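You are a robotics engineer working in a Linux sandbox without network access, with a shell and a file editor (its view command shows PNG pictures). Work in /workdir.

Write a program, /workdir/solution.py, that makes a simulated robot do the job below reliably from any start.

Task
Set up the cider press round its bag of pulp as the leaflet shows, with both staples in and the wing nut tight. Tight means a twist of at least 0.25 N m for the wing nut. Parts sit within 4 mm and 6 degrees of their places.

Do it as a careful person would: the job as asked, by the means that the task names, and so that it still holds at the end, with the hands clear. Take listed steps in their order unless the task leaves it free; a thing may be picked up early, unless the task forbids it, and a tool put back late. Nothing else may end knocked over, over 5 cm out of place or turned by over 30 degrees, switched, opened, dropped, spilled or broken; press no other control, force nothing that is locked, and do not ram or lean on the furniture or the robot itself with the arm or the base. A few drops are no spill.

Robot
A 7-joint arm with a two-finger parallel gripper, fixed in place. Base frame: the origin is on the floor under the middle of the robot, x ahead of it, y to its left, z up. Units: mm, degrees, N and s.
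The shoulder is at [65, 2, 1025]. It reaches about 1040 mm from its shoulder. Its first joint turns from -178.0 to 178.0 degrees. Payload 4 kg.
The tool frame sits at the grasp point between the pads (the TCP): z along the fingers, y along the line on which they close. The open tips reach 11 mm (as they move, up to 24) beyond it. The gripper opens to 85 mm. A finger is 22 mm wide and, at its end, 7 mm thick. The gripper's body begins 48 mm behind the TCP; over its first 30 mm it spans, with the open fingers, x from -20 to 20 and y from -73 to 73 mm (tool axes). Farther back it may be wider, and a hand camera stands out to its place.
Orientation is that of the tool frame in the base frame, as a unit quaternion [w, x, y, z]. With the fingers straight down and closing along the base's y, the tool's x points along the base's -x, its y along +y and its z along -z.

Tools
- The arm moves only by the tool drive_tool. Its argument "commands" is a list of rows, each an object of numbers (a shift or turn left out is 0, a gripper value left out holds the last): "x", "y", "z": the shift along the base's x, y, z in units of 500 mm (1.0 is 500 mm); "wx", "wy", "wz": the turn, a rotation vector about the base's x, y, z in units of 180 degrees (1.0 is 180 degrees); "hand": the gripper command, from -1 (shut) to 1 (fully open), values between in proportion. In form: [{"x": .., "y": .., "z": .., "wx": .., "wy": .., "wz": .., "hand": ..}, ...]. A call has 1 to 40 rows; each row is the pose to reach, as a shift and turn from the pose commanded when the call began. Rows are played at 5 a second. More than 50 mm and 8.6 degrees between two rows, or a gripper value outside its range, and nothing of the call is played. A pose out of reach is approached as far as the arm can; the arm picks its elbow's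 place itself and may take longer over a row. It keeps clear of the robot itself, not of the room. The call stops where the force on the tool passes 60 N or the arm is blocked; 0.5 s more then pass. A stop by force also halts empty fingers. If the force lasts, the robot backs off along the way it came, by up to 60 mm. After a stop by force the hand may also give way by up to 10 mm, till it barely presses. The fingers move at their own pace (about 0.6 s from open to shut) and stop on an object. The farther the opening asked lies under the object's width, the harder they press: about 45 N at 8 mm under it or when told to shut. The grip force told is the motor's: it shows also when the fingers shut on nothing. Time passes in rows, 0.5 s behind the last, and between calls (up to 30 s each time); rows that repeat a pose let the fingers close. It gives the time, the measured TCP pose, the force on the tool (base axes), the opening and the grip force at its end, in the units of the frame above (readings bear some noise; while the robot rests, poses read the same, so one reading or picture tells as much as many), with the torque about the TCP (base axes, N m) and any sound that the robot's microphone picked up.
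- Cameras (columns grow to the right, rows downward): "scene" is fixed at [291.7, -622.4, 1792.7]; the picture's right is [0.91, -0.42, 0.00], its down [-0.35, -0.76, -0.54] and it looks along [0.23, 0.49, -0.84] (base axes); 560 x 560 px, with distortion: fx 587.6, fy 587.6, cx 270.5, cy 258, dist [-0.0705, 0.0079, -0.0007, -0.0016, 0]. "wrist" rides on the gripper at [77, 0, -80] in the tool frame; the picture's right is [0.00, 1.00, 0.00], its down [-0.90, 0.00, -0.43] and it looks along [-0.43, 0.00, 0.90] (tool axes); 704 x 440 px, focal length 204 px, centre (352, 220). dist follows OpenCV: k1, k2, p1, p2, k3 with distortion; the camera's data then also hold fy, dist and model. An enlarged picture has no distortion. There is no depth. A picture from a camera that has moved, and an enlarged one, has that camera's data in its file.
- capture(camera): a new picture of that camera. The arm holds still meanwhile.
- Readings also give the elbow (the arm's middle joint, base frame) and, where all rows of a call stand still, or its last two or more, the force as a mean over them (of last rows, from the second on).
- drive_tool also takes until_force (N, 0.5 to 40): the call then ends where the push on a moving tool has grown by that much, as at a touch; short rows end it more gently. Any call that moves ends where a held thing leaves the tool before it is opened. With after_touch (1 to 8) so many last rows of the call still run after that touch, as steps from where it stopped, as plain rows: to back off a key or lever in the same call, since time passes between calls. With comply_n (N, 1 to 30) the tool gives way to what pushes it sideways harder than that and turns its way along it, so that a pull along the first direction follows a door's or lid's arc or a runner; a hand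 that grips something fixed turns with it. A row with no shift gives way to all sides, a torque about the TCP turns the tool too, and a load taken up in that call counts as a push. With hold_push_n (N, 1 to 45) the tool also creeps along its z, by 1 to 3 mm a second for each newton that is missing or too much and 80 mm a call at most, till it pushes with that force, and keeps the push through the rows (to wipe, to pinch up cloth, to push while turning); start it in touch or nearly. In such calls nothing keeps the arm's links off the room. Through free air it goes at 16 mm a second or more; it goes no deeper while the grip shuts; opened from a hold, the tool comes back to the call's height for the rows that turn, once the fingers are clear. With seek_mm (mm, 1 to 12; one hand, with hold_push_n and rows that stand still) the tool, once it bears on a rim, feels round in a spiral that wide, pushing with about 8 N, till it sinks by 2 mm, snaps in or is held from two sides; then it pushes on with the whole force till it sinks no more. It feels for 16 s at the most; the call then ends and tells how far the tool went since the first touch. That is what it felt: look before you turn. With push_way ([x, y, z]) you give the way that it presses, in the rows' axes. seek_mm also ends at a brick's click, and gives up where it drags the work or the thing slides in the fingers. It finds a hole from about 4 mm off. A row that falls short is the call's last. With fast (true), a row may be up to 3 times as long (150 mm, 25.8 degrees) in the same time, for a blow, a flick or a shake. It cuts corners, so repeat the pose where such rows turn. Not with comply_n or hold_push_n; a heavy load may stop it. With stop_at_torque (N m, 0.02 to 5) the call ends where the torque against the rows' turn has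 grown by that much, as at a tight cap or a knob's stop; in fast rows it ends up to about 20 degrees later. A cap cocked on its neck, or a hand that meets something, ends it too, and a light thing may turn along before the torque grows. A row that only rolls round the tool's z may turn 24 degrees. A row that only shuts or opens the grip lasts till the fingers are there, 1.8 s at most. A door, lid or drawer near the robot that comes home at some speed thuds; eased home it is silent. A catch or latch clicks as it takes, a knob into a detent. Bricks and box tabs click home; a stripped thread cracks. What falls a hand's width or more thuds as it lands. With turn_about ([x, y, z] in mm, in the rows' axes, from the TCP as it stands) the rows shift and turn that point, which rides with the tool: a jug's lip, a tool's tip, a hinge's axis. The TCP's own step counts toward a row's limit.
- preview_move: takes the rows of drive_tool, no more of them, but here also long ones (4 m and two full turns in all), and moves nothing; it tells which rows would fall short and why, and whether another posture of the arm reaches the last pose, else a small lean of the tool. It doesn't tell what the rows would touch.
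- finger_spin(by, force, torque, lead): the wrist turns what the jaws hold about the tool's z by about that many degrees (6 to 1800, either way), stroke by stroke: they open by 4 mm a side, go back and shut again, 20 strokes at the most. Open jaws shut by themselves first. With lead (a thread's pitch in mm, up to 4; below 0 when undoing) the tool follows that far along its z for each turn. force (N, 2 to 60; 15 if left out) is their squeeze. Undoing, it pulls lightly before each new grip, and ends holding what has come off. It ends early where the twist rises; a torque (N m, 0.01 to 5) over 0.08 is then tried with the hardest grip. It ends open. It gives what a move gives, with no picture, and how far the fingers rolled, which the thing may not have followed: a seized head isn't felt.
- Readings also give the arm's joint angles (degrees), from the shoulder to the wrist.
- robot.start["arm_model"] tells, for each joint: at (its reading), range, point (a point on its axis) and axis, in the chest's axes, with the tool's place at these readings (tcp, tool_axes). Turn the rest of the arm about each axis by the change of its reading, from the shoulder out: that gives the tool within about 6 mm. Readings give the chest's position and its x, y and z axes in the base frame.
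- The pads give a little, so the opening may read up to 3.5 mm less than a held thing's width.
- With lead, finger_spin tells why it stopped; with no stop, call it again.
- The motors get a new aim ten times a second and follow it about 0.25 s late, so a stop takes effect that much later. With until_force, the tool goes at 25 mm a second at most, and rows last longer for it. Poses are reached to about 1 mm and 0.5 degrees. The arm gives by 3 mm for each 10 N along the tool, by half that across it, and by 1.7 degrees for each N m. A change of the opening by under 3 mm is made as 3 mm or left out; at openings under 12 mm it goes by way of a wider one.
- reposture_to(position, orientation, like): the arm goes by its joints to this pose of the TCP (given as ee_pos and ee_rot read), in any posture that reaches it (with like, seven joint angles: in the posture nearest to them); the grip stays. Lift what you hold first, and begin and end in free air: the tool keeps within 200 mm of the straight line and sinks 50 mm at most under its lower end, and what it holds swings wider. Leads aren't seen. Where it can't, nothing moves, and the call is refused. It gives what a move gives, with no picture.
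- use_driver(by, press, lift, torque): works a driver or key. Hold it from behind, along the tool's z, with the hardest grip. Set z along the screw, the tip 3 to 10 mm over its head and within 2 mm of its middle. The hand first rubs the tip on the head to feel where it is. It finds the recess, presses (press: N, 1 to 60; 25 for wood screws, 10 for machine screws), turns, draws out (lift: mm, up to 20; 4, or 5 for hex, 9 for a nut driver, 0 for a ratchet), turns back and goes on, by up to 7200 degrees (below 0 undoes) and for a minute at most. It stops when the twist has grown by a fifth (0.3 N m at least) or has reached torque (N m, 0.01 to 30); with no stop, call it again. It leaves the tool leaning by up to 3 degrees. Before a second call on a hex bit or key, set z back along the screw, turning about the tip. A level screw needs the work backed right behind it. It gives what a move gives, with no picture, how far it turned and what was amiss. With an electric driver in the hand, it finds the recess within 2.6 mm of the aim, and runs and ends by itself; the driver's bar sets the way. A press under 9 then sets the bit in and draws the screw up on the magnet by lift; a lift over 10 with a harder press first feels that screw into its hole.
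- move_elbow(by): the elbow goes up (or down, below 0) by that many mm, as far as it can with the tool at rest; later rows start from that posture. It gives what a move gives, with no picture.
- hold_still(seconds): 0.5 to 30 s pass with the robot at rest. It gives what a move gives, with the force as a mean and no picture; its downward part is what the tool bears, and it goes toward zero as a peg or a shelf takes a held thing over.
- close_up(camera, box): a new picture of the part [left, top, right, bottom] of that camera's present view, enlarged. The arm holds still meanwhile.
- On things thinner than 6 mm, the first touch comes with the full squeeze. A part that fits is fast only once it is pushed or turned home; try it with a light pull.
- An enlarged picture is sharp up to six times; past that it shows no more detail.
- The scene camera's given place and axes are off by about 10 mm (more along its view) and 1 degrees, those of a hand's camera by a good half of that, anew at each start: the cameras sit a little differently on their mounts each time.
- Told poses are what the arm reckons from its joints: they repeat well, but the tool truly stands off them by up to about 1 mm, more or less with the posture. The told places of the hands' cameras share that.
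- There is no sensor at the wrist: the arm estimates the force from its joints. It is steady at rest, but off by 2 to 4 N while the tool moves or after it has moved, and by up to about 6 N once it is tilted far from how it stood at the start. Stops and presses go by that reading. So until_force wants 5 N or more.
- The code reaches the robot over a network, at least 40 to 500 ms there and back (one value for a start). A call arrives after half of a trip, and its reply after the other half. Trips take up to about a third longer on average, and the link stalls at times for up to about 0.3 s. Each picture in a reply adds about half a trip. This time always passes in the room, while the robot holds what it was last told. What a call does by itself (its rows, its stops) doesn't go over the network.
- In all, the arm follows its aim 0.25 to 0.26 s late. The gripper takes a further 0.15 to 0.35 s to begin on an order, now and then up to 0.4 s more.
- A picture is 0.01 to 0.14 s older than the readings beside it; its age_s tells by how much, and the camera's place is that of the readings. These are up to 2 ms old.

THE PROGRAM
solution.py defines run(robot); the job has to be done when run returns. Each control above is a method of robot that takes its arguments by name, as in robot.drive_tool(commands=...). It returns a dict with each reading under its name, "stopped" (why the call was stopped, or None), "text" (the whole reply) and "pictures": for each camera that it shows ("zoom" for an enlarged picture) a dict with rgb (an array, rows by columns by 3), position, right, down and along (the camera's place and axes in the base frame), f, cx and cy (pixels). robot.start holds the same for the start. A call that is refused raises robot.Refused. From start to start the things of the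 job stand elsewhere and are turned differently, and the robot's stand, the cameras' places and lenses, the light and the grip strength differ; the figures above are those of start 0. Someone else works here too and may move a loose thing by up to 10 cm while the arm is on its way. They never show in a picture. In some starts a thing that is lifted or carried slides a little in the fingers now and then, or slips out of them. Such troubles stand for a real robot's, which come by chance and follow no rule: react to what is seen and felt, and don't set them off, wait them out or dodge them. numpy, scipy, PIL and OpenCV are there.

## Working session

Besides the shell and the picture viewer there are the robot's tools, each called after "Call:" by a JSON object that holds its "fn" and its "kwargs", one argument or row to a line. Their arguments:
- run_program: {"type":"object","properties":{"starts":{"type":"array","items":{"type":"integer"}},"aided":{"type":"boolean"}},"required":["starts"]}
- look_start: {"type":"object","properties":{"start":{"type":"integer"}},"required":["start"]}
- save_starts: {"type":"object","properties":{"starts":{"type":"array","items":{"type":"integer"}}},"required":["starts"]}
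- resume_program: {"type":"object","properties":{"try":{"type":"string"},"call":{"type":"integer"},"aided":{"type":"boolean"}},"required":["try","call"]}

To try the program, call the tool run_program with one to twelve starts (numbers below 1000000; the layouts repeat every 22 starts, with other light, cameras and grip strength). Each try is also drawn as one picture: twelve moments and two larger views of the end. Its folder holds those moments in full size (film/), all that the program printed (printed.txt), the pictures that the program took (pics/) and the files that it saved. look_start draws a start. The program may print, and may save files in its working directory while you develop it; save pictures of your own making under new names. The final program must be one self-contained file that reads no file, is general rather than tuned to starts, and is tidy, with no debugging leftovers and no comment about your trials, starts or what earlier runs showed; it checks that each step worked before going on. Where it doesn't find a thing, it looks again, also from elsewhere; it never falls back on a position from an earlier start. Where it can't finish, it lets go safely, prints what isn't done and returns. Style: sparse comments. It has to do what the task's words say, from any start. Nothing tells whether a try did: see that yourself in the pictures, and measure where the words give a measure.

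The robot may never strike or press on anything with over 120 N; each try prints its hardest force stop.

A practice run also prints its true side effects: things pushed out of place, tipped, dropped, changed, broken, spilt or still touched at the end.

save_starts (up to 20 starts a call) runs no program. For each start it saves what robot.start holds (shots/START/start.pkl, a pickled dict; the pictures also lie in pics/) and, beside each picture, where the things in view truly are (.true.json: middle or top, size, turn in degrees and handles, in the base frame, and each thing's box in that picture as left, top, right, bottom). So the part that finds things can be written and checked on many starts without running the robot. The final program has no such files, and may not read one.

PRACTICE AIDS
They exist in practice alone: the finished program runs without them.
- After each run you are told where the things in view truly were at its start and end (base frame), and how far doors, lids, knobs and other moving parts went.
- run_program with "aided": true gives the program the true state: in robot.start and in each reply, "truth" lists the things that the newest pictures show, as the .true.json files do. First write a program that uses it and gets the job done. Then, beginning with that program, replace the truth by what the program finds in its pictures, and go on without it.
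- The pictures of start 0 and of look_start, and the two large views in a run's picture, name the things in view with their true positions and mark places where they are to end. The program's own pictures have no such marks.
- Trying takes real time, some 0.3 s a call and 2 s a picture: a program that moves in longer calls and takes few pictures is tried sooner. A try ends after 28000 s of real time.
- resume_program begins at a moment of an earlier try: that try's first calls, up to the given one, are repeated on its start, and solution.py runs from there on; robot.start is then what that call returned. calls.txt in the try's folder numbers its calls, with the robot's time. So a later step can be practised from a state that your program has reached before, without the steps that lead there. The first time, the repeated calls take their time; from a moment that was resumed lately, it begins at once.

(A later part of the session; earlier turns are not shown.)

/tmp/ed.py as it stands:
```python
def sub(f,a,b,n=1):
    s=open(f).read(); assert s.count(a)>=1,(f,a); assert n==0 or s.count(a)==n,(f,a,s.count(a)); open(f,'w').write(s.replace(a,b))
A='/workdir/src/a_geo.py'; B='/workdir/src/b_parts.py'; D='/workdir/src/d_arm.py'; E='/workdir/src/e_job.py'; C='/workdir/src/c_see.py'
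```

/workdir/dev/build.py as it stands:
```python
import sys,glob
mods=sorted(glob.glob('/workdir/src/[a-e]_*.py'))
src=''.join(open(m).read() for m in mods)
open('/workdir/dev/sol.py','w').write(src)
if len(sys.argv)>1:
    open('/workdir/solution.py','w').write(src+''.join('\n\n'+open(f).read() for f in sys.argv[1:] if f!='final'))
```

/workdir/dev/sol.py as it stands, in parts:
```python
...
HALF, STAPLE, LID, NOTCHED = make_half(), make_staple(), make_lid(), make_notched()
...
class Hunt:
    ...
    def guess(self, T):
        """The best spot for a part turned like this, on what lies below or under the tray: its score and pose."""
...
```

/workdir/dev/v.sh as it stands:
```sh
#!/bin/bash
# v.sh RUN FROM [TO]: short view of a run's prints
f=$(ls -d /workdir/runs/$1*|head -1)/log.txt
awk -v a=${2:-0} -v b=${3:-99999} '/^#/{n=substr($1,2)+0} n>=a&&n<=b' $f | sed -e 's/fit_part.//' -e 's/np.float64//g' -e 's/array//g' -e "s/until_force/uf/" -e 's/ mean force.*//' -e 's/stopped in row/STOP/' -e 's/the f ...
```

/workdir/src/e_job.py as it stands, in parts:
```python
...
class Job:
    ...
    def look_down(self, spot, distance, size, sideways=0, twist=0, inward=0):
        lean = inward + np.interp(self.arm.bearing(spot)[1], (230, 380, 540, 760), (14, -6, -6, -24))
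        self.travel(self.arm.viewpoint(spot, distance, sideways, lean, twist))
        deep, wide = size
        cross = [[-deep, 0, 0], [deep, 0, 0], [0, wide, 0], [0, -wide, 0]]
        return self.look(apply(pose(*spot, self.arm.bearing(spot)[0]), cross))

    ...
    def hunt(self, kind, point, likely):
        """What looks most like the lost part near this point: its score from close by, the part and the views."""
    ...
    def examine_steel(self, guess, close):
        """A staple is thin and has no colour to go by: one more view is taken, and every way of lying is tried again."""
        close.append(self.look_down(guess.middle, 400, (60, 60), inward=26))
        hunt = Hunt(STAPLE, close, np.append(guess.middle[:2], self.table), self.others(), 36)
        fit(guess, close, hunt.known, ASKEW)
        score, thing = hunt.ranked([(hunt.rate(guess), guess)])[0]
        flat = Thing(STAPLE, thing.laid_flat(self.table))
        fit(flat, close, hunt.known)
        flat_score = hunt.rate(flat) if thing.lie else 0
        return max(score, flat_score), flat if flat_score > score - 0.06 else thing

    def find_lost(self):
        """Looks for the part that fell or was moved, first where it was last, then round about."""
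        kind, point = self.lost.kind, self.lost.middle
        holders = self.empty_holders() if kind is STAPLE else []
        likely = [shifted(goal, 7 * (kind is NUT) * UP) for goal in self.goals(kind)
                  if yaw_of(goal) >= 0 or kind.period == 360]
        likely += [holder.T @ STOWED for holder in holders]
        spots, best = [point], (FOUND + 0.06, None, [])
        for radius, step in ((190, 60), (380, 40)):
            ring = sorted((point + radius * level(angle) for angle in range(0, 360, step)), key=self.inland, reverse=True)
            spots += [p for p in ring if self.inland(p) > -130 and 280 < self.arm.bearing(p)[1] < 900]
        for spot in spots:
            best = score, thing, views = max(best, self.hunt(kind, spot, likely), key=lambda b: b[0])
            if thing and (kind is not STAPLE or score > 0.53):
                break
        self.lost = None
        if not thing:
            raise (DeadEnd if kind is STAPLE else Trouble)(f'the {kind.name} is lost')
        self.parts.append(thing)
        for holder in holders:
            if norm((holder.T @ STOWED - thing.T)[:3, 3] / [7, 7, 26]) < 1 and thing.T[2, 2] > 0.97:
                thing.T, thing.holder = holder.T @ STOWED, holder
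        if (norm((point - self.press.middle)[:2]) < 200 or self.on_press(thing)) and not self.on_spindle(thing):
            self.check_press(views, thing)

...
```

```bash
cd /workdir; cat src/e_job.py | sed -n 471,880p
```

```text
    def check_hold(self):
        if self.held:
            thing, thing.T = self.held, self.arm.T @ inv(self.grip.T)
            if self.arm.gap < 0.4 * self.grip.width or 'left the tool' in (self.arm.stopped or ''):
                self.held = None
                self.lose(thing)
                raise Trouble(f'the {thing.kind.name} left the fingers')

    # ---- choosing what to take and where to

    def plan(self, thing, goals, square=False):
        grips = [grip for grip in grips_of(thing) if not square or grip.cost == 0]
        return plan(self.arm, thing, grips, goals, self.others(thing), self.table, self.faults)

    def goals(self, kind):
        taken = [t.place for t in self.placed(kind)]
        turns = range(0, 360, 30 if kind in (PLATE, NUT) else kind.period)
        free = [place for k, place in enumerate(kind.places) if k not in taken]
        return [self.press.T @ place @ pose(yaw=turn) for place in free for turn in turns]

    def rests(self, thing, lie, count=5):
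        """Free poses in which the part can lie that way, among the spots where parts have been seen to stand."""
        kind, others = thing.kind, self.others(thing)
        if kind is STAPLE and lie == 0:
            return [(holder.T @ STOWED @ pose(yaw=yaw), 0, 0) for holder in self.empty_holders() for yaw in (0, 180)]
        azimuth, spots = self.arm.bearing(self.press.T[:3, 3])[0], []
        column = np.linspace([0, 0, 10], [0, 0, 130], 7)
        for radius, turn in itertools.product(range(400, 680, 25), range(-66, 67, 3)):
            spot = pose(*(self.arm.shoulder + radius * level(azimuth + turn))[:2], self.table)
            inside = self.inland(spot[:3, 3])
            if inside > 0:
                spots.append((norm(spot[:2, 3] - thing.middle[:2]) / 1000 + abs(radius - 540) / 300
                              - gap_between(column, spot, others, 85) / 20 - min(inside, 40) / 40, spot))
        apart = []
        for cost, spot in sorted(spots, key=lambda s: s[0]):
            if all(norm(spot - other) > 65 for _, other in apart):
                apart.append((cost, spot))
        lean = kind.righting if lie == 0 or kind is STAPLE else 0
        rests = [(spot @ pose(yaw=yaw) @ kind.rests[lie], cost - apart[0][0], lean)
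                 for cost, spot in apart[:count] for yaw in range(0, 360, 30 if kind is STAPLE else 45)]
        return [rest for rest in rests if gap_between(kind.shape.skin, rest[0], others) > 8]

    def next_move(self, thing):
        """The best way to bring a part on: to its place if it is upright, else to a better way of lying."""
        goals = [(rest, cost + 2 * REGRIP_COST * (lie > 0), lean) for lie in range(thing.lie)
                 for rest, cost, lean in self.rests(thing, lie)]
        if thing.lie == 0:
            ways = [(norm(apply(goal, thing.kind.shape.middle) - thing.middle), goal) for goal in self.goals(thing.kind)]
            goals = [(goal, min(way - min(w for w, _ in ways), 60) / 120, 0) for way, goal in ways]
        return self.plan(thing, goals, square=thing.kind is NUT and thing.lie == 0)

    def relay(self, thing):
        """A move to a rest from which the part is easier to take."""
        before, rests = thing.T, []
        for rest, cost, lean in self.rests(thing, thing.lie, 25):
            thing.T = rest
            if len(rests) < 16 and (onward := self.next_move(thing)[0]) < (np.inf if thing.lie else 3.5):
                rests.append((rest, cost + onward / 3, lean))
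        thing.T = before
        cost, grip, rest = self.plan(thing, rests)
        return cost / 4 + REGRIP_COST, grip, rest

    def choose(self, kind):
        """The grip (None if there is none), the goal, the part, and whether the goal is its place or a rest on the way."""
        above = [t for t in self.parts if self.on_press(t) and STEPS.index(t.kind) > STEPS.index(kind)]
        if above and kind is not STAPLE:
            thing = max(above, key=lambda t: t.middle[2])
            thing.place = None
            cost, grip, rest = self.plan(thing, self.rests(thing, 0))
            options = [(cost, grip, rest, thing, False)]
        else:
            things = [t for t in self.loose(kind) if self.on_press(t)] or self.loose(kind)
            options = [(*self.next_move(t), t, t.lie == 0) for t in things]
            if all(cost > (REGRIP_COST if final else 1e3) for cost, *_, final in options):
                options += [(*self.relay(t), t, False) for t in things if not (t.holder or self.on_spindle(t))]
        if not options:
            raise Trouble(f'no {kind.name} is in sight')
        return min(options, key=lambda o: o[0])[1:]

    # ---- taking and setting down

    def nudge(self, thing):
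        """Pushes a part that cannot be gripped where it lies toward free room, with the shut fingers."""
        arm, others, skin, pushes = self.arm, self.others(thing), thing.kind.shape.skin, []
        azimuth, height = arm.bearing(thing.middle)[0], thing.kind.bottom(thing.T)
        points = apply(thing.T, skin) - thing.middle
        for way in map(level, range(0, 360, 20)):
            rooms = [min(gap_between(skin, shifted(thing.T, far * way + up * UP), others, 45) for up in (2, 16, 30))
                     for far in (0, 15, 35, 60)]
            end = thing.middle + 60 * way
            if min(rooms) < min(rooms[0], 3) - 1 or self.inland(end) < min(self.inland(thing.middle), 0):
                continue
            line = points[abs(points @ np.cross(UP, way)) < 12]
            for sideways, inward, twist in itertools.product((0, 30, -30), (0, -25, -35, -45, 25), range(-90, 90, 45)):
                R = arm.from_polar(azimuth, 0, 0, sideways, inward, twist)[:3, :3]
                overhang = max(0, R[:, 2] @ way / R[2, 2]) * (line[:, 2] - line[:, 2].min())
                T = frame(R, thing.middle + way * ((line @ way - overhang).min() - 18) - fingertip(0) * R[:, 2])
                T = shifted(T, (2.5 - off_table(T, 0, height)) * UP)
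                cost = abs(arm.bearing(end)[1] - 540) / 4 - rooms[-1] + np.hypot(sideways, inward) / 4
                pushes.append((cost + strain(arm, T) + strain(arm, shifted(T, 75 * way)), T, way))
        for cost, T, way in sorted(pushes, key=lambda p: p[0]):
            way_in = np.outer((0, 20, 45, 80), -T[:3, 2])
            if (cost < np.inf and room_for_hand(arm, T, 0, [thing], way_in) > 1.5
                    and room_for_hand(arm, T, 0, others, [*way_in, *np.outer((25, 50, 75), way)]) > 3):
                break
        else:
            raise DeadEnd(f'the {thing.kind.name} is out of reach')
        self.travel(arm.pulled_in(shifted(T, way_in[-1])), gap=0)
        self.lose(thing)
        if not self.ease(T) or norm((T - arm.T)[:3, 3]) < 3:
            self.ease(shifted(arm.T, 75 * way), force=12)
        self.go(shifted(arm.T, 4 * UP - 6 * way), arm.pulled_in(shifted(arm.T, way_in[-1])), step=12)

    def grasp(self, thing, grip):
        """Brings the fingers round the part, looking twice on the way, and shuts them."""
        arm, mark = self.arm, thing.holder or thing
        freedom = ON_TABLE if self.lies_flat(mark) and not (thing.kind is STAPLE and thing.lie > 1) else MEASURED
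        for near in (False, True):
            view, before = self.look(mark.bounds(15 if near else 40)), mark.middle
            if confirm(mark, [view], self.others(mark, thing), freedom) < FOUND or near and norm(mark.middle - before) > 6:
                raise Moved(f'the {thing.kind.name} is not where it was')
            if thing.holder:
                thing.T = mark.T @ STOWED @ pose(yaw=180 * (thing.T[:3, 0] @ mark.T[:3, 0] < 0))
            T = thing.T @ grip.T
            if not near:
                self.go(arm.pulled_in(shifted(T, -70 * T[:3, 2])))
            if norm((T - arm.T)[:3, 3]) > 1.2 and self.ease(T, force=10) and norm((T - arm.T)[:3, 3]) > 3:
                raise Trouble(f'the fingers met something by the {thing.kind.name}')
        if abs(arm.fingers(0) - grip.width + 1) > 5:
            raise Trouble(f'the fingers did not close on the {thing.kind.name}')

    def take(self, thing, grip):
        arm, T, self.grip = self.arm, thing.T @ grip.T, grip
        self.travel(arm.pulled_in(shifted(T, -95 * T[:3, 2])), gap=grip.opening)
        try:
            self.grasp(thing, grip)
        except Trouble as trouble:
            self.faults[grip.family] += not isinstance(trouble, Moved)
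            self.lose(thing)
            raise
        grip.T = inv(thing.T) @ arm.T
        self.held, self.origin = thing, thing.T
        if self.on_spindle(thing):
            return
        seated = thing.holder or self.on_press(thing) and thing.lie == 0
        shift = np.zeros(3) if seated else way_out(thing, self.others(thing))
        T, thing.holder = shifted(arm.T, shift), None
        if shift.any():
            self.ease(shifted(arm.T, 3 * UP), shifted(T, 3 * UP), force=15)
        self.go(arm.pulled_in(shifted(T, 50 * UP)), step=15)

    def inspect_hold(self, points=()):
        """Measures how the thing sits in the fingers; returns the view."""
        thing = self.held
        view = self.look([*thing.bounds(15), *points])
        thing.T = view.tool @ inv(self.grip.T)
        if fit_held(thing, view) < 0.4:
            raise Trouble(f'the {thing.kind.name} is not seen in the fingers')
        self.grip.T = inv(thing.T) @ view.tool
        return view

    def seat(self, kind, goal):
        """The goal, moved onto the two holes or notches that take this kind of part."""
        if kind is STAPLE:
            points = np.array([apply(half.T, [11, y, 102]) for half in self.placed(HALF) for y in (-90.1, 90.1)])
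        elif kind is PLAIN:
            points = np.array([apply(block.T, [x, 0, 20]) for block in self.placed(NOTCHED) for x in (-24, 24)])
        else:
            return goal
        one, two = points[np.argsort(norm(points - goal[:3, 3], axis=1))[:2]]
        askew = wrap(np.degrees(np.arctan2(*(one - two)[1::-1])) - yaw_of(goal), 180)
        return pose(*(one + two)[:2] / 2, goal[2, 3], yaw_of(goal) + askew * (0.5 if kind is STAPLE else 0.8))

    def bring(self, goal):
        """Lines the held part up over its place; returns the shift by which the press is seen from there."""
        arm, kind = self.arm, self.held.kind
        far, near = np.outer(kind.aside, unit((apply(goal, kind.shape.middle) - self.press.T[:3, 3]) * [1, 1, 0]))
        self.carry(shifted(goal @ self.grip.T, far + kind.entry * UP))
        self.inspect_hold()
        if room_to_let_go(arm, goal @ self.grip.T, self.grip.width - 3, self.others(self.held), self.table) < -3:
            raise Trouble(f'the {kind.name} sits badly in the fingers')
        entry = shifted(self.seat(kind, goal) @ self.grip.T, near + kind.entry * UP)
        way_in = [shifted(entry, part * (far - near)) for part in (1, 0.5, 0)]
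        rise = max(arm.T[2, 3], entry[2, 3], *(self.clear_height(T, 2) for T in way_in)) - entry[2, 3]
        if self.ease(shifted(way_in[0], rise * UP), shifted(entry, rise * UP), entry, step=8):
            raise Trouble(f'the {kind.name} met something on its way down')
        view = self.inspect_hold(apply(goal, drum(70, 0, 0, n=8)[0]))
        shift = self.drift(view)
        for block in self.placed(NOTCHED) if kind is PLAIN else ():
            score, seen = self.refit(block, [view], shift)
            block.T = seen.T if score > 0.55 else block.T
        return shift

    def lower(self, goal):
        """Lets the held part down to this pose, feeling for the way in where it catches."""
        arm, kind, T = self.arm, self.held.kind, goal @ self.grip.T
        slack = 14 if kind is STAPLE else 3
        self.ease(shifted(T, kind.entry * UP), shifted(T, -min(slack + 2, 10) * UP), force=7, step=2.5)
        if arm.T[2, 3] > T[2, 3] + slack and kind in (STAPLE, PLATE):
            arm.play([arm.T] * 3, hold_push_n=12, seek_mm=5, push_way=[0, 0, -1])
            self.check_hold()
        if arm.T[2, 3] > T[2, 3] + slack:
            raise Trouble(f'the {kind.name} did not go down into its place')

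    def hook_in(self, seat, goal):
        """Dips the plain block's outer edge into both notches, draws them into line, levels it and centres it."""
        arm, out = self.arm, unit((goal[:3, 3] - self.press.T[:3, 3]) * [1, 1, 0])
        S, T = seat @ self.grip.T, goal @ self.grip.T
        leant = turned(S, 12 * np.cross(UP, out), seat[:3, 3] + 12 * out)
        stops = [(leant, -1.5, PLAIN.entry), (leant, -1.5, 2.5), *[(leant, 2, 2.5)] * 2, *[(S, 2, 2.5)] * 2,
                 *[(T, 2, 1.5)] * 2, *[(T, -1, 1.5)] * 3, (T, 0, 1.5), (T, 0, -5)]
        for _ in range(2):
            self.ease(*(shifted(at, aside * out + high * UP) for at, aside, high in stops), force=7, step=2)
            if arm.T[2, 3] < T[2, 3] + 3 and norm(rotvec(arm.T @ inv(T))) < 3:
                return
            self.go(shifted(arm.T, 10 * UP))
        raise Trouble('the plain block did not go down into its notches')

    def set_in_place(self, goal):
        thing, kind = self.held, self.held.kind
        if kind is NUT:
            return self.fit_nut(goal)
        shift = self.bring(goal)
        seat = self.seat(kind, goal)
        if kind is PLAIN:
            self.hook_in(shifted(seat, shift), shifted(seat := goal, shift))
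        else:
            self.lower(shifted(seat, shift))
        self.release()
        thing.T = seat
        self.check_press([self.look(apply(self.press.T, drum(105, 120, 180).reshape(-1, 3)))], thing)
        if thing.place is None:
            raise Trouble(f'the {kind.name} is not in its place')

    def set_aside(self, rest):
        arm, thing, kind = self.arm, self.held, self.held.kind
        holder = next((t for t in self.empty_holders() if norm((t.T @ STOWED - rest)[:3, 3]) < 5), None)
        self.carry(shifted(rest @ self.grip.T, 50 * UP))
        arm.raise_elbow()
        if holder:
            self.inspect_hold()
            self.ease(shifted(rest @ self.grip.T, kind.entry * UP))
            before = holder.T
            confirm(holder, [self.inspect_hold(holder.bounds(10))], self.others(holder))
            self.lower(rest := holder.T @ inv(before) @ rest)
        else:
            try:
                self.inspect_hold()
            except Trouble:
                thing.T = arm.T @ inv(self.grip.T)
            T = rest @ self.grip.T
            self.ease(shifted(T, 25 * UP), shifted(T, -8 * UP), force=7, step=4)
        standing = angle_between(rest[:3, 2], UP) < 1
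        self.release(UP if standing else -arm.T[:3, 2])
        thing.T, thing.holder = rest, holder
        if standing:
            self.faults.clear()
        else:
            self.faults[self.grip.family] += 1
            self.lose(thing)

    def release(self, way=UP):
        arm, self.held = self.arm, None
        arm.fingers(max(self.grip.width + 7, 15))
        self.go(shifted(arm.T, 25 * way), step=8)
        self.go(arm.pulled_in(shifted(arm.T, 60 * way)))

    # ---- the wing nut

    def fit_nut(self, goal):
        nut = self.held
        if not self.on_spindle(nut):
            seated = shifted(goal, self.bring(goal)) @ self.grip.T
            self.ease(shifted(seated, NUT.entry * UP), seated, force=6, step=2)
        self.screw_down(goal[2, 3])
        nut.place = 0
        self.release()

    def screw_down(self, seat):
        """Runs the nut down the spindle in half turns till it is tight, at about the height of its seat."""
        arm, nut = self.arm, self.held
        top, swept, idle = arm.T[2, 3], 0, [arm.torque[2]]
        for _ in range(60):
            twist = arm.twist
            by = max(twist + 90, 30)
            stopped = arm.move(turned(arm.T, -by / 2 * UP), turned(arm.T, -by * UP), hold_push_n=6, stop_at_torque=0.3)
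            self.check_hold()
            swept, tight = swept + twist - arm.twist, np.median(idle) + TIGHT
            if not stopped:
                idle.append(arm.torque[2])
            elif nut.T[2, 3] < seat + 6:
                if self.tighten(tight):
                    return
            elif arm.torque[2] > tight:
                break
            if swept > 360 * (4 + top - arm.T[2, 3]):
                break
            if arm.twist < -20:
                self.regrip_nut()
        raise Trouble('the wing nut does not run down the spindle')

    def regrip_nut(self):
        arm, T = self.arm, self.arm.T
        above = shifted(T, 42 * UP)
        arm.fingers(50)
        arm.go(above, turned(above, 90 * UP), turned(above, 180 * UP))
        self.ease(turned(T, 180 * UP))
        arm.fingers(0)
        self.check_hold()

    def tighten(self, torque):
        """Turns on by small steps, letting the fingers come up against the wings; tells whether this torque holds."""
        arm = self.arm
        while abs(arm.joints[6]) < 165 and arm.twist > -170:
            if arm.play([turned(arm.T, -angle * UP) for angle in (1, 2, 3, 4, 4)]):
                break
            if arm.torque[2] > torque and arm.resting_torque()[2] > torque:
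                return True
        return False

    # ---- the whole job

    def back_off(self):
        """Leaves whatever went wrong the way the hand came."""
        arm = self.arm
        if self.held and self.on_spindle(self.held):
            self.lose(self.held)
            return self.release()
        if not self.held and self.grip:
            arm.fingers(max(arm.gap, self.grip.opening))
        if arm.T[2, 3] < self.aloft(arm.T)[2, 3] - 10:
            if self.held:
                self.ease(arm.pulled_in(shifted(arm.T, 60 * UP)), force=20, step=12)
            else:
                arm.move(arm.pulled_in(shifted(arm.T, -70 * arm.T[:3, 2])), step=12)

    def put_down(self):
        """Sets the held part on a free spot or, failing that, back where it was taken from."""
        if thing := self.held:
            rests = [(cost + crowding(room_to_let_go(self.arm, rest @ self.grip.T, self.grip.width, self.others(thing),
                                                     self.table), 7), rest)
                     for lie in {0, Thing(thing.kind, self.origin).lie} for rest, cost, _ in self.rests(thing, lie)
                     if leaning(thing.kind, rest, self.grip, 0, self.table)]
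            self.set_aside(min([(1e3, self.origin), *rests], key=lambda r: r[0])[1])

    def advance(self, kind, failures):
        """Makes one move toward having a part of this kind in its place."""
        goal, self.goal = self.goal, None
        if self.held and goal is not None:
            return self.set_in_place(goal)
        self.put_down()
        if not self.lost and not self.loose(kind):
            self.lost = self.vanished.pop(kind, None)
        if self.lost:
            return self.find_lost()
        if not self.loose(kind):
            self.find_holders() if kind is STAPLE else self.survey((9, -9, 0)[failures % 3])
        grip, goal, thing, final = self.choose(kind)
        if grip is None:
            return self.nudge(thing)
        self.goal = goal if final else None
        self.take(thing, grip)
        self.set_in_place(goal) if final else self.set_aside(goal)

    def work(self):
        """Fits part after part, trying afresh after every trouble."""
        left, failures, moves = len(STEPS), 0, 0
        while self.to_do():
            if len(self.to_do()) < left:
                left, failures, moves, self.repairs = len(self.to_do()), 0, 0, 0
                self.faults.clear()
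            if (moves := moves + 1) > 40:
                raise DeadEnd('it takes too many moves')
            try:
                self.advance(self.to_do()[0], failures)
            except Trouble as trouble:
                if isinstance(trouble, DeadEnd) or (failures := failures + 1) > 12:
                    raise
                with contextlib.suppress(Trouble):
                    self.back_off()

    def withdraw(self):
        """Lets go of whatever is held, on a free spot if it can, and lifts the hand clear."""
        for step in (self.back_off, self.put_down, self.let_go, self.rise):
            with contextlib.suppress(Trouble):
                step()

    def let_go(self):
        if self.held:
            self.arm.move(shifted(self.arm.T, (self.table - self.arm.T[2, 3]) * UP), step=6, until_force=8)
            self.release()

    def rise(self):
        self.go(self.aloft(self.arm.T))


def run(robot):
    job = Job(robot)
    try:
        job.find_press()
        job.survey()
        job.find_holders()
        job.work()
        job.rise()
    except Trouble as why:
        if job.press:
            job.withdraw()
        print(f'Stopped: {why}. Not fitted:', ', '.join(kind.name for kind in job.to_do()) or 'nothing')
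```

```bash
cd /workdir; cat src/d_arm.py
```

```text
# ---------------------------------------------------------------- the arm

DOWN = np.diag([1.0, -1.0, -1.0])


class Trouble(Exception):
    """A step did not work."""


class Moved(Trouble):
    """A part is not where it was seen."""


class DeadEnd(Trouble):
    """Trying again would not help."""


class Arm:
    """Moves in polar terms round the shoulder: azimuth, radius, height, two leans and the wrist's twist."""

    def __init__(self, robot):
        self.robot = robot
        start = robot.start
        chest = frame(np.array(start['chest axes']).T, start['chest position'])
        joints = apply(chest, [*start['arm_model']['point'], start['arm_model']['tcp']])
        self.shoulder = np.append(joints[0, :2], joints[1, 2])
        self.upper, self.fore, self.hand = norm(joints[[3, 5, 7]] - joints[[1, 3, 5]], axis=1)
        self.reach = self.upper + self.fore - 7
        self.bias = np.zeros(3)
        self.note(start)

    def note(self, reply):
        self.T = frame(Rotation.from_quat(np.roll(reply['ee_rot'], -1)).as_matrix(), reply['ee_pos'] + self.bias)
        self.gap, self.joints = reply['finger_gap'], np.array(reply['joint angles'])
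        self.torque, self.stopped = np.array(reply['torque']), reply['stopped']
        return self.stopped

    def call(self, control, **arguments):
        try:
            return self.note(getattr(self.robot, control)(**arguments))
        except self.robot.Refused as refusal:
            raise Trouble(f'a move was refused ({refusal})')

    def bearing(self, point):
        x, y = point[:2] - self.shoulder[:2]
        return np.degrees(np.arctan2(y, x)), np.hypot(x, y)

    def polar(self, T):
        azimuth, radius = self.bearing(T[:3, 3])
        R = rotation([0, 0, -azimuth]) @ T[:3, :3]
        lean = unit(np.cross(-UP, R[:, 2])) * angle_between(-UP, R[:, 2])
        return np.array([azimuth, radius, T[2, 3], lean[0], lean[1], yaw_of(rotation(-lean) @ R)])

    def from_polar(self, azimuth, radius, z, sideways=0.0, inward=0.0, twist=0.0):
        R = rotation([sideways, inward, 0]) @ rotation([0, 0, twist]) @ DOWN
        return pose(*self.shoulder[:2], 0, azimuth) @ frame(R, [radius, 0, z])

    def wrist(self, T):
        return T[:3, 3] - self.hand * T[:3, 2]

    def posture(self, T, most_twist=165):
        """Joint angles for this pose with the elbow straight up, or None where it is out of range."""
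        azimuth, radius = self.bearing(self.wrist(T))
        height = self.wrist(T)[2] - self.shoulder[2]
        span = np.hypot(radius, height)
        if not 265 < span < self.reach:
            return None
        bend = np.arccos((span ** 2 - self.upper ** 2 - self.fore ** 2) / (2 * self.upper * self.fore))
        lift = np.arctan2(radius, height) - np.arcsin(self.fore * np.sin(bend) / span)
        bend, lift = np.degrees([bend, lift])
        M = rotation([0, -lift - bend, 0]) @ rotation([0, 0, -azimuth]) @ T[:3, :3] @ np.diag([-1, -1, 1])
        roll = wrap(-np.degrees(np.arctan2(M[1, 2], M[0, 2])), 180) if M[2, 2] < 0.999 else 0.0
        M = rotation([0, 0, roll]) @ M
        pitch, twist = np.degrees([np.arctan2(M[0, 2], M[2, 2]), np.arctan2(-M[1, 0], M[1, 1])])
        if abs(pitch) < 116 and abs(twist) <= most_twist:
            return [azimuth, lift, 0.0, bend, roll, pitch, twist]

    def forearm(self, T):
        """Points along the forearm, with the elbow straight up and sagged to either side."""
        line = self.wrist(T) - self.shoulder
        way, span = unit(line), np.clip(norm(line), 265, self.reach)
        along = (span ** 2 + self.upper ** 2 - self.fore ** 2) / (2 * span)
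        above = np.sqrt(self.upper ** 2 - along ** 2) * unit(UP - way[2] * way)
        elbows = [self.shoulder + along * way + rotation(sag * way) @ above for sag in (-40, 0, 40)]
        return np.linspace(elbows, self.wrist(T), 24).reshape(-1, 3)

    def pulled_in(self, T, limit=np.inf):
        """The nearest pose toward the shoulder that is in reach and within this radius."""
        azimuth, radius = self.bearing(T[:3, 3])
        for step in np.arange(max(0, radius - limit), 400, 4):
            if self.posture(shifted(T, -step * level(azimuth)), 180):
                return shifted(T, -step * level(azimuth))
        return T

    def viewpoint(self, centre, distance, sideways=0.0, inward=0.0, twist=0.0):
        """A pose from which the hand camera sees this point clear of the fingers."""
        R = self.from_polar(self.bearing(centre)[0], 0, 0, sideways, inward, twist)[:3, :3]
        return self.pulled_in(frame(R, centre - R @ (CAMERA[:3, 3] + distance * unit([-0.1, 0, 1]))))

    def leg(self, A, B, step, turn):
        """Poses from A to B, eased at both ends: straight if the way is short, else round the shoulder."""
        a, b = self.polar(A), self.polar(B)
        shift, spin = B[:3, 3] - A[:3, 3], rotvec(B @ inv(A))
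        straight = norm(shift[:2]) < 120 and abs(b[5] - a[5]) < 90

        def at(s):
            return shifted(turned(A, s * spin), s * shift) if straight else self.from_polar(*(a + s * (b - a)))

        rate = max(max(norm(at(s + 0.02)[:3, 3] - at(s)[:3, 3]) / step, norm(rotvec(at(s + 0.02) @ inv(at(s)))) / turn)
                   for s in (0, 0.49, 0.98)) / 0.02
        count = int(np.ceil(rate)) + (2 if rate > 1 else 0) or 1
        pace = np.minimum(np.minimum(np.arange(count), np.arange(count)[::-1]) + 1, 3)
        return [at(s) for s in np.cumsum(pace) / pace.sum()]

    def play(self, poses, gap=None, **options):
        base = self.T
        for k in range(0, len(poses), 40):
            rows = [dict(zip(('x', 'y', 'z', 'wx', 'wy', 'wz'),
                             np.r_[(T[:3, 3] - base[:3, 3]) / 500, rotvec(T @ inv(base)) / 180].tolist()))
                    for T in poses[k:k + 40]]
            if gap is not None:
                rows[0]['hand'] = float(np.clip(gap / 42.5 - 1, -1, 1))
            if self.call('drive_tool', commands=rows, **options):
                break
            base = poses[k + len(rows) - 1]
        return self.stopped

    def move(self, *goals, step=42.0, turn=7.8, **options):
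        """Drives through the goals; returns why it stopped early, if it did."""
        poses = [self.T]
        for goal in goals:
            poses += self.leg(poses[-1], goal, step, turn)
        return self.play(poses[1:] + poses[-1:], **options)

    def go(self, *goals, **options):
        if self.move(*goals, **options):
            raise Trouble(f'the arm was stopped on its way ({self.stopped})')
        if norm(self.T[:3, 3] - goals[-1][:3, 3]) > 12 or norm(rotvec(self.T @ inv(goals[-1]))) > 4:
            raise Trouble('the arm fell short of its goal')

    def fingers(self, gap):
        self.play([self.T] * 4, gap)
        return self.gap

    @property
    def twist(self):
        return self.polar(self.T)[5]

    @property
    def contortion(self):
        """How far the joints have strayed from the posture with the elbow up."""
        joints = self.posture(self.T, 180)
        return 180 if joints is None else abs(self.joints - joints).max()

    def raise_elbow(self):
        if abs(self.joints[2]) > 35:
            with contextlib.suppress(Trouble):
                self.call('move_elbow', by=250)

    def reposture(self, T):
        orientation = np.roll(Rotation.from_matrix(T[:3, :3]).as_quat(), 1).tolist()
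        self.call('reposture_to', position=T[:3, 3].tolist(), orientation=orientation,
                  like=[float(q) for q in self.posture(T, 180) or self.joints])

    def resting_torque(self):
        readings = []
        for _ in range(3):
            self.call('hold_still', seconds=0.5)
            readings.append(self.torque)
        return np.mean(readings, axis=0)

    def look(self, mount, points=None):
        """A view of the hand camera, enlarged to hold these points."""
        if points is None:
            picture = self.robot.capture(camera='wrist')['pictures']['wrist']
        else:
            native = self.robot.start['pictures']['wrist']
            size = np.array(native['rgb'].shape[1::-1])
            q = apply(inv(self.T @ CAMERA @ mount), points)
            uv = np.clip([native['cx'], native['cy']] + native['f'] * q[:, :2] / np.maximum(q[:, 2:], 1), 0, size)
            half = size / 2 * np.clip(((uv.max(0) - uv.min(0)) / size).max(), 0.17, 0.99)
            middle = np.clip((uv.max(0) + uv.min(0)) / 2, half, size - half)
            corners = np.r_[middle - half, middle + half].round().astype(int).tolist()
            picture = self.robot.close_up(camera='wrist', box=corners)['pictures']['zoom']
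        view = View(picture, self.gap, mount)
        self.bias += 0.3 * (view.tool - self.T)[:3, 3]
        self.T = view.tool
        return view
```

```bash
cd /workdir; W=260 dev/v.sh 039_start6 109 109; W=300 dev/v.sh 039_start6 137 137; W=260 dev/v.sh 039_start6 430 440; grep -c "" runs/039_start6/log.txt; cat dev/rimdrill.py
```

```text
#109 t293 ine/examine_steel/look_down/travel/go/go n15 p[539.1 25.3 1178.7] F[-2.1 0.7 -0.6] M[-0.02, -0.24, 0.14] gap 26.0 gf 0.0 q[15 33 14 38 5 117 -41] out of reach, approached as far as the arm can: row 7 (row 7: joint 6 at its end (1 is at the shoulder);
!! TROUBLE the arm fell short of its goal
#137 t378 ine/examine_steel/look_down/travel/go/go n15 p[598.8 -30.2 1182.5] F[0.9 0.1 1.9] M[0.04, 0.21, 0.3] gap 26.0 gf 0.0 q[11 40 21 25 4 118 -55] out of reach, approached as far as the arm can: row 5 (row 5: joint 6 at its end (1 is at the shoulder); short by 16.0 mm and 6.0 degrees)
!! TROUBLE the arm fell short of its goal
#430 t1307 xamine/look_round/look_down/travel/go/go n13 p[520.9 -128.7 1206.3] F[-2.3 -0.9 -1.4] M[0.08, -0.23, 0.29] gap 26.0 gf 0.0 q[-13 19 5 54 -2 100 2] 
#431 pic180 d_lost/hunt/examine/look_round/look_down
#432 t1311 xamine/look_round/look_down/travel/go/go n14 p[503.4 -266.7 1177.9] F[-2.6 -0.1 -2.1] M[-0.06, -0.12, -0.06] gap 26.0 gf 0.1 q[-47 31 -7 44 -18 106 80] 
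#433 pic181 d_lost/hunt/examine/look_round/look_down
#434 t1316 xamine/look_round/look_down/travel/go/go n22 p[577.2 -0.9 1177.9] F[-2.5 -1.5 1.4] M[0.42, -0.18, 0.29] gap 26.0 gf 0.0 q[22 31 23 45 10 104 -75] 
#435 pic182 d_lost/hunt/examine/look_round/look_down
#436 t1319 ine/examine_steel/look_down/travel/go/go n15 p[597. -31.1 1183.4] F[-2.2 -1.5 1.4] M[0.26, -0.26, 0.32] gap 26.0 gf 0.0 q[12 40 26 26 0 118 -54] out of reach, approached as far as the arm can: row 5 (row 5: joint 6 at its end (1 is at the shoulder);
!! TROUBLE the arm fell short of its goal
#437 t1320 withdraw/back_off n4 p[597. -31.2 1183.3] F[-2.4 -1.7 1.2] M[0.27, -0.28, 0.33] gap 26.0 gf 0.0 q[12 40 26 26 0 118 -54] 
#438 t1322 withdraw/rise/go/go n2 p[580.6 -29.8 1182.3] F[-2.6 -1.2 -0.3] M[0.48, -0.35, 0.32] gap 26.0 gf 0.0 q[15 36 27 34 2 114 -55] 
Stopped: the arm fell short of its goal. Not fitted: staple, staple
mount [0.5 -7.6 3.3] [0.3 -0.8 -0.2] press (([565.4, -99.8, 740.1]), (-0.05974412806606314)) cpu 370
608
_DONE = set(); _play0 = Arm.play
def _play(a, poses, gap=None, **options):
    j = _JOB[0]
    if not j.held or j.held.kind is not STAPLE or options or gap is not None or len(j.placed(STAPLE)) in _DONE:
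        return _play0(a, poses, gap, **options)
    rng = np.random.default_rng(int(j.press.T[0, 3] * 1000) % 100000 + len(j.placed(STAPLE)))
    want = rng.uniform(96, 122)
    rs = [norm((T - j.press.T)[:2, 3]) for T in [a.T] + poses]
    k = next((k for k in range(len(poses)) if rs[k] > want >= rs[k + 1]), None)
    if k is None:
        return _play0(a, poses)
    _DONE.add(len(j.placed(STAPLE)))
    A = ([a.T] + poses)[k]; T = shifted(poses[k], (A - poses[k])[:3, 3] * (want - rs[k + 1]) / (rs[k] - rs[k + 1]))
    _play0(a, poses[:k] + [T] * 2); _play0(a, [a.T] * 4, 22)
    print('!! INJECT staple at', apply(inv(j.press.T), a.T[:3, 3]).round())
    a.stopped = 'the held thing left the tool'; return a.stopped
Arm.play = _play
_todo0 = Job.to_do
Job.to_do = lambda s: [k for k in _todo0(s) if k in (HALF, STAPLE)]
_run1 = run
def run(robot):
    _DONE.clear(); _run1(robot)
```

View /workdir/runs/039_start6/film.png

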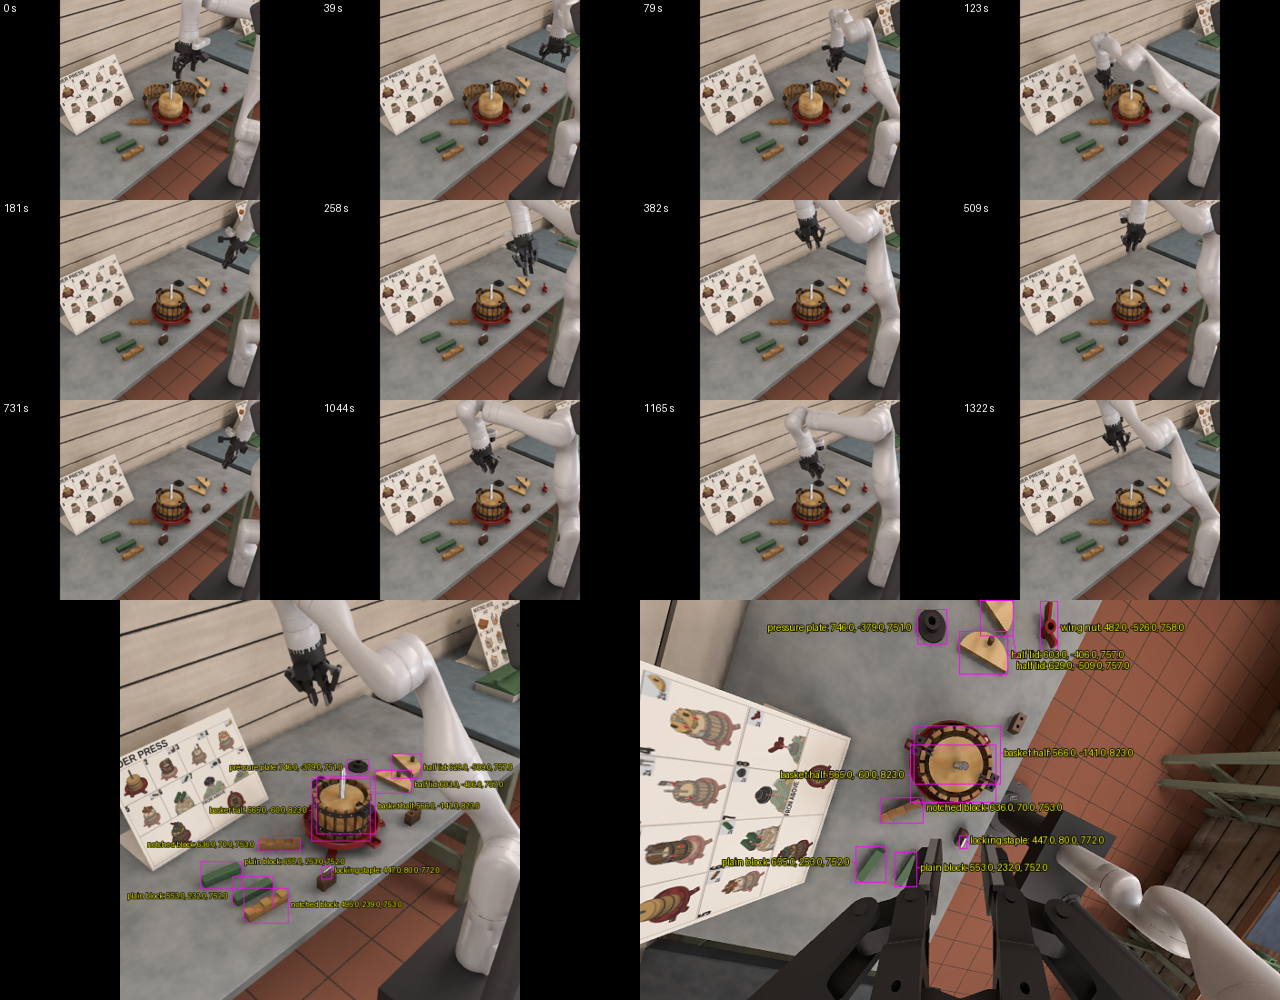

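```bash
cd /workdir; cat > /tmp/e1.py <<'EOF'
exec(open('/tmp/ed.py').read())
sub(E,"""        close.append(self.look_down(guess.middle, 400, (60, 60), inward=26))
""","""        with contextlib.suppress(Trouble):
            close.append(self.look_down(guess.middle, 400, (60, 60), inward=26))
""")
sub(E,"""        for spot in spots:
            best = score, thing, views = max(best, self.hunt(kind, spot, likely), key=lambda b: b[0])
            if thing and (kind is not STAPLE or score > 0.53):
""","""        for spot in spots:
            with contextlib.suppress(Trouble):
                best = max(best, self.hunt(kind, spot, likely), key=lambda b: b[0])
            score, thing, views = best
            if thing and (kind is not STAPLE or score > 0.53):
""")
EOF
python3 /tmp/e1.py; cd dev; cat inject.py; echo ----; cat nutdrill.py; echo ----; cat hook.py | head -80; grep -n "def find_lost" -A28 ../src/e_job.py | head -40
```

```text
_P = {STAPLE: 0.7, NUT: 0.7, HALF: 0.15}
_ARMED = [None]; _DROPS = {}
_grasp0, _play0 = Job.grasp, Arm.play
def _grasp(s, thing, grip):
    _grasp0(s, thing, grip)
    if not hasattr(s, 'rng'): s.rng = np.random.default_rng(int(s.press.T[0, 3] * 1000) % 100000); _DROPS.clear()
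    key = thing.kind.name, len(s.placed(thing.kind))
    _ARMED[0] = None
    if key not in _DROPS:
        _DROPS[key] = 0
        if s.rng.random() < _P.get(thing.kind, 0.35): _ARMED[0] = int(s.rng.integers(4, 26))
def _play(a, poses, gap=None, **options):
    j = _JOB[0]
    if _ARMED[0] is None or not j.held or options or gap is not None:
        return _play0(a, poses, gap, **options)
    if _ARMED[0] >= len(poses):
        _ARMED[0] -= len(poses); return _play0(a, poses)
    k, _ARMED[0] = _ARMED[0], None
    poses = (poses + poses[-1:] * 4)[:k + 4]
    rows = [dict(zip(('x', 'y', 'z', 'wx', 'wy', 'wz'), np.r_[(T[:3, 3] - a.T[:3, 3]) / 500, rotvec(T @ inv(a.T)) / 180].tolist())) for T in poses]
    rows[k]['hand'] = float(np.clip((j.grip.width + 14) / 42.5 - 1, -1, 1))
    a.call('drive_tool', commands=rows); print('!! INJECT', j.held.kind.name, 'at', a.T[:3, 3].round())
    a.stopped = 'the held thing left the tool'; return a.stopped
Job.grasp, Arm.play = _grasp, _play
----
_move0 = Arm.move; _N = [0]
def _move(a, *goals, **o):
    r = _move0(a, *goals, **o)
    if 'stop_at_torque' in o:
        _N[0] += 1
        if _N[0] in _WHEN[int(_JOB[0].press.T[0, 3] * 1000) % 3] and not r: raise Trouble('INJECT nut interrupted')
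    return r
_WHEN = (1, 7), (4, 12), (2, 10, 13)
Arm.move = _move
_run1 = run
def run(robot):
    _N[0] = 0; _run1(robot)
----
import pickle as _pk, time as _tm, traceback as _tb, sys as _sys
_LINES = []; _print0 = print
def print(*a):
    _LINES.append(' '.join(map(str, a)))
np.set_printoptions(suppress=True, precision=1, linewidth=200)
_LOG = []; _JOB = []; _TRUTH = []
_KN = {'basket half': HALF, 'locking staple': STAPLE, 'half lid': LID, 'notched block': NOTCHED, 'plain block': PLAIN, 'pressure plate': PLATE, 'wing nut': NUT}
def _who():
    return '/'.join(f.name for f in _tb.extract_stack()[:-2] if f.name in Job.__dict__ and f.name not in ('look', '_w'))[-40:]
def _state():
    j = _JOB[0]
    return [(t.kind.name, t.T.copy()) for t in j.others() if t is not None]
class _Robot:
    def __init__(s, r): s._r = r; s.start = r.start; s.Refused = r.Refused; s.n = 0
    def __getattr__(s, name):
        def call(**kw):
            if _LOG and _LOG[-1][3] is None: _LOG[-1][3] = _state(); _LOG[-1][2] = _JOB[0].mount
            rep = getattr(s._r, name)(**kw); s.n += 1
            if rep.get('pictures'):
                pic = dict(list(rep['pictures'].values())[0])
                _LOG.append([pic, _JOB[0].arm.gap, None, None, f'{s.n} {_who()}', rep.get('truth')])
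                print(f'#{s.n} pic{len(_LOG) - 1} {_who()}')
            else:
                extra = {k: v for k, v in kw.items() if k not in ('commands', 'position', 'orientation', 'like')}
                lines = [l for l in rep['text'].split('\n') if not any(l.startswith(k) for k in ('time', 'ee_', 'contact_f', 'torque', 'finger_gap', 'gripper_f', 'joint a', 'elbow', 'chest', 'truth', 'joints allow', 'stopped in'))]
                print(f"#{s.n} t{rep['time']:.0f} {_who()} n{len(kw.get('commands', []))} {extra or ''} p{np.array(rep['ee_pos'])} F{np.array(rep['contact_force'])} M{rep['torque']} gap {rep['finger_gap']} gf {rep['gripper_force']} q{np.array(rep['joint angles']).round().astype(int)} {(rep['stopped'] or '')[:110]} {' '.join(lines)[:300]}")
            return rep
        return call
_fit0 = fit
def fit(thing, views, others=(), freedom=ON_TABLE, axes=np.eye(3)):
    T0 = thing.T; m0 = thing.middle; q = _fit0(thing, views, others, freedom, axes)
    if _sys._getframe(1).f_code.co_name not in ('best', 'face_press', 'find_pads', 'settle'):
        print(f'   fit {thing.kind.name} {q:.2f} moved {(thing.middle - m0) @ axes} {rotvec(thing.T @ inv(T0)) @ axes} at {thing.middle} yaw {yaw_of(thing.T):.1f} tilt {angle_between(thing.T[:3, 2], UP):.1f}')
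    return q
_drift0 = drift
def drift(*a):
    d = _drift0(*a); print('   drift', d); return d
_plan0 = plan
def plan(arm, thing, *a):
    t = _tm.process_time(); r = _plan0(arm, thing, *a)
    print(f'   plan {thing.kind.name} {thing.middle} cost {r[0]:.2f}', r[1] and (r[1].T[:3, 3], r[1].opening, arm.polar(thing.T @ r[1].T), arm.polar(r[2] @ r[1].T)), f'{_tm.process_time() - t:.1f}s'); return r
_best0 = Search.best
def _best(s, kind, *a, **k):
    r = _best0(s, kind, *a, **k); print(f'   search {kind.name} {r[0]:.2f}', r[1] and (r[1].middle, round(yaw_of(r[1].T), 1))); return r
Search.best = _best
_hb0 = Hunt.candidates
def _tru(kind):
    return [(t['centre'], t['yaw'], t.get('tilt')) for t in (_LOG[-1][5] or []) if _KN.get(t['name']) is kind]
def _hb(s, *a):
    kind = s.kind; t = _tm.process_time(); r = _hb0(s, *a)
    print(f'   hunt {kind.name}', '; '.join(f'{q:.2f} {x.middle.round()} lie {x.lie}' for q, x in sorted(r, key=lambda f: -f[0])[:3]), f'{_tm.process_time() - t:.0f}s', 'TRUE', _tru(kind)); return r
Hunt.candidates = _hb
_init0 = Job.__init__
def _init(s, robot):
    _JOB[:] = [s]; _init0(s, robot)
Job.__init__ = _init
_tinit = Trouble.__init__
def _ti(s, *a):
    print('!! TROUBLE', *a); _tinit(s, *a)
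Trouble.__init__ = _ti
_run0 = run
def run(robot):
    _LOG.clear(); _LINES.clear(); t = _tm.process_time()
    try:
        _run0(_Robot(robot))
    except Exception:
        print('!! CRASH', _tb.format_exc()[-700:])
    finally:
        if _LOG and _LOG[-1][3] is None: _LOG[-1][3] = _state(); _LOG[-1][2] = _JOB[0].mount
        for e in _LOG: e[0]['rgb'] = cv2.imencode('.jpg', e[0]['rgb'], [1, 97])[1]
        _pk.dump(_LOG, open('log.pkl', 'wb'))
        j = _JOB[0]
        print('mount', j.mount[:3, 3], rotvec(j.mount), 'press', j.press and (j.press.T[:3, 3], yaw_of(j.press.T)), 'cpu', round(_tm.process_time() - t))
        open('log.txt', 'w').write('\n'.join(_LINES) + '\n')
        n = 0; out = []
        for l in _LINES:
            if l.startswith('#'): n = l.split()[0]
            if l.startswith(('!!', 'Stopped')) and 'held thing left' not in l and 'INJECT' not in l: out.append(f"{n} {l.replace('!! TROUBLE the ', '')[:(48, 700)['CRASH' in l]]}")
        _print0("; ".join([o for o in out if "CRASH" in o] if "_drill" in globals() else out[:6] + out[6:][-2:]), f'[{len(out)} troubles]')
334:    def find_lost(self):
335-        """Looks for the part that fell or was moved, first where it was last, then round about."""
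336-        kind, point = self.lost.kind, self.lost.middle
337-        holders = self.empty_holders() if kind is STAPLE else []
338-        likely = [shifted(goal, 7 * (kind is NUT) * UP) for goal in self.goals(kind)
339-                  if yaw_of(goal) >= 0 or kind.period == 360]
340-        likely += [holder.T @ STOWED for holder in holders]
341-        spots, best = [point], (FOUND + 0.06, None, [])
342-        for radius, step in ((190, 60), (380, 40)):
343-            ring = sorted((point + radius * level(angle) for angle in range(0, 360, step)), key=self.inland, reverse=True)
344-            spots += [p for p in ring if self.inland(p) > -130 and 280 < self.arm.bearing(p)[1] < 900]
345-        for spot in spots:
346-            with contextlib.suppress(Trouble):
347-                best = max(best, self.hunt(kind, spot, likely), key=lambda b: b[0])
348-            score, thing, views = best
349-            if thing and (kind is not STAPLE or score > 0.53):
350-                break
351-        self.lost = None
352-        if not thing:
353-            raise (DeadEnd if kind is STAPLE else Trouble)(f'the {kind.name} is lost')
354-        self.parts.append(thing)
355-        for holder in holders:
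356-            if norm((holder.T @ STOWED - thing.T)[:3, 3] / [7, 7, 26]) < 1 and thing.T[2, 2] > 0.97:
357-                thing.T, thing.holder = holder.T @ STOWED, holder
358-        if (norm((point - self.press.middle)[:2]) < 200 or self.on_press(thing)) and not self.on_spindle(thing):
359-            self.check_press(views, thing)
360-
361-    # ---- checking the press
362-
```

```bash
cd /workdir/dev; python3 build.py hook.py inject.py
```

```text
(no output)
```

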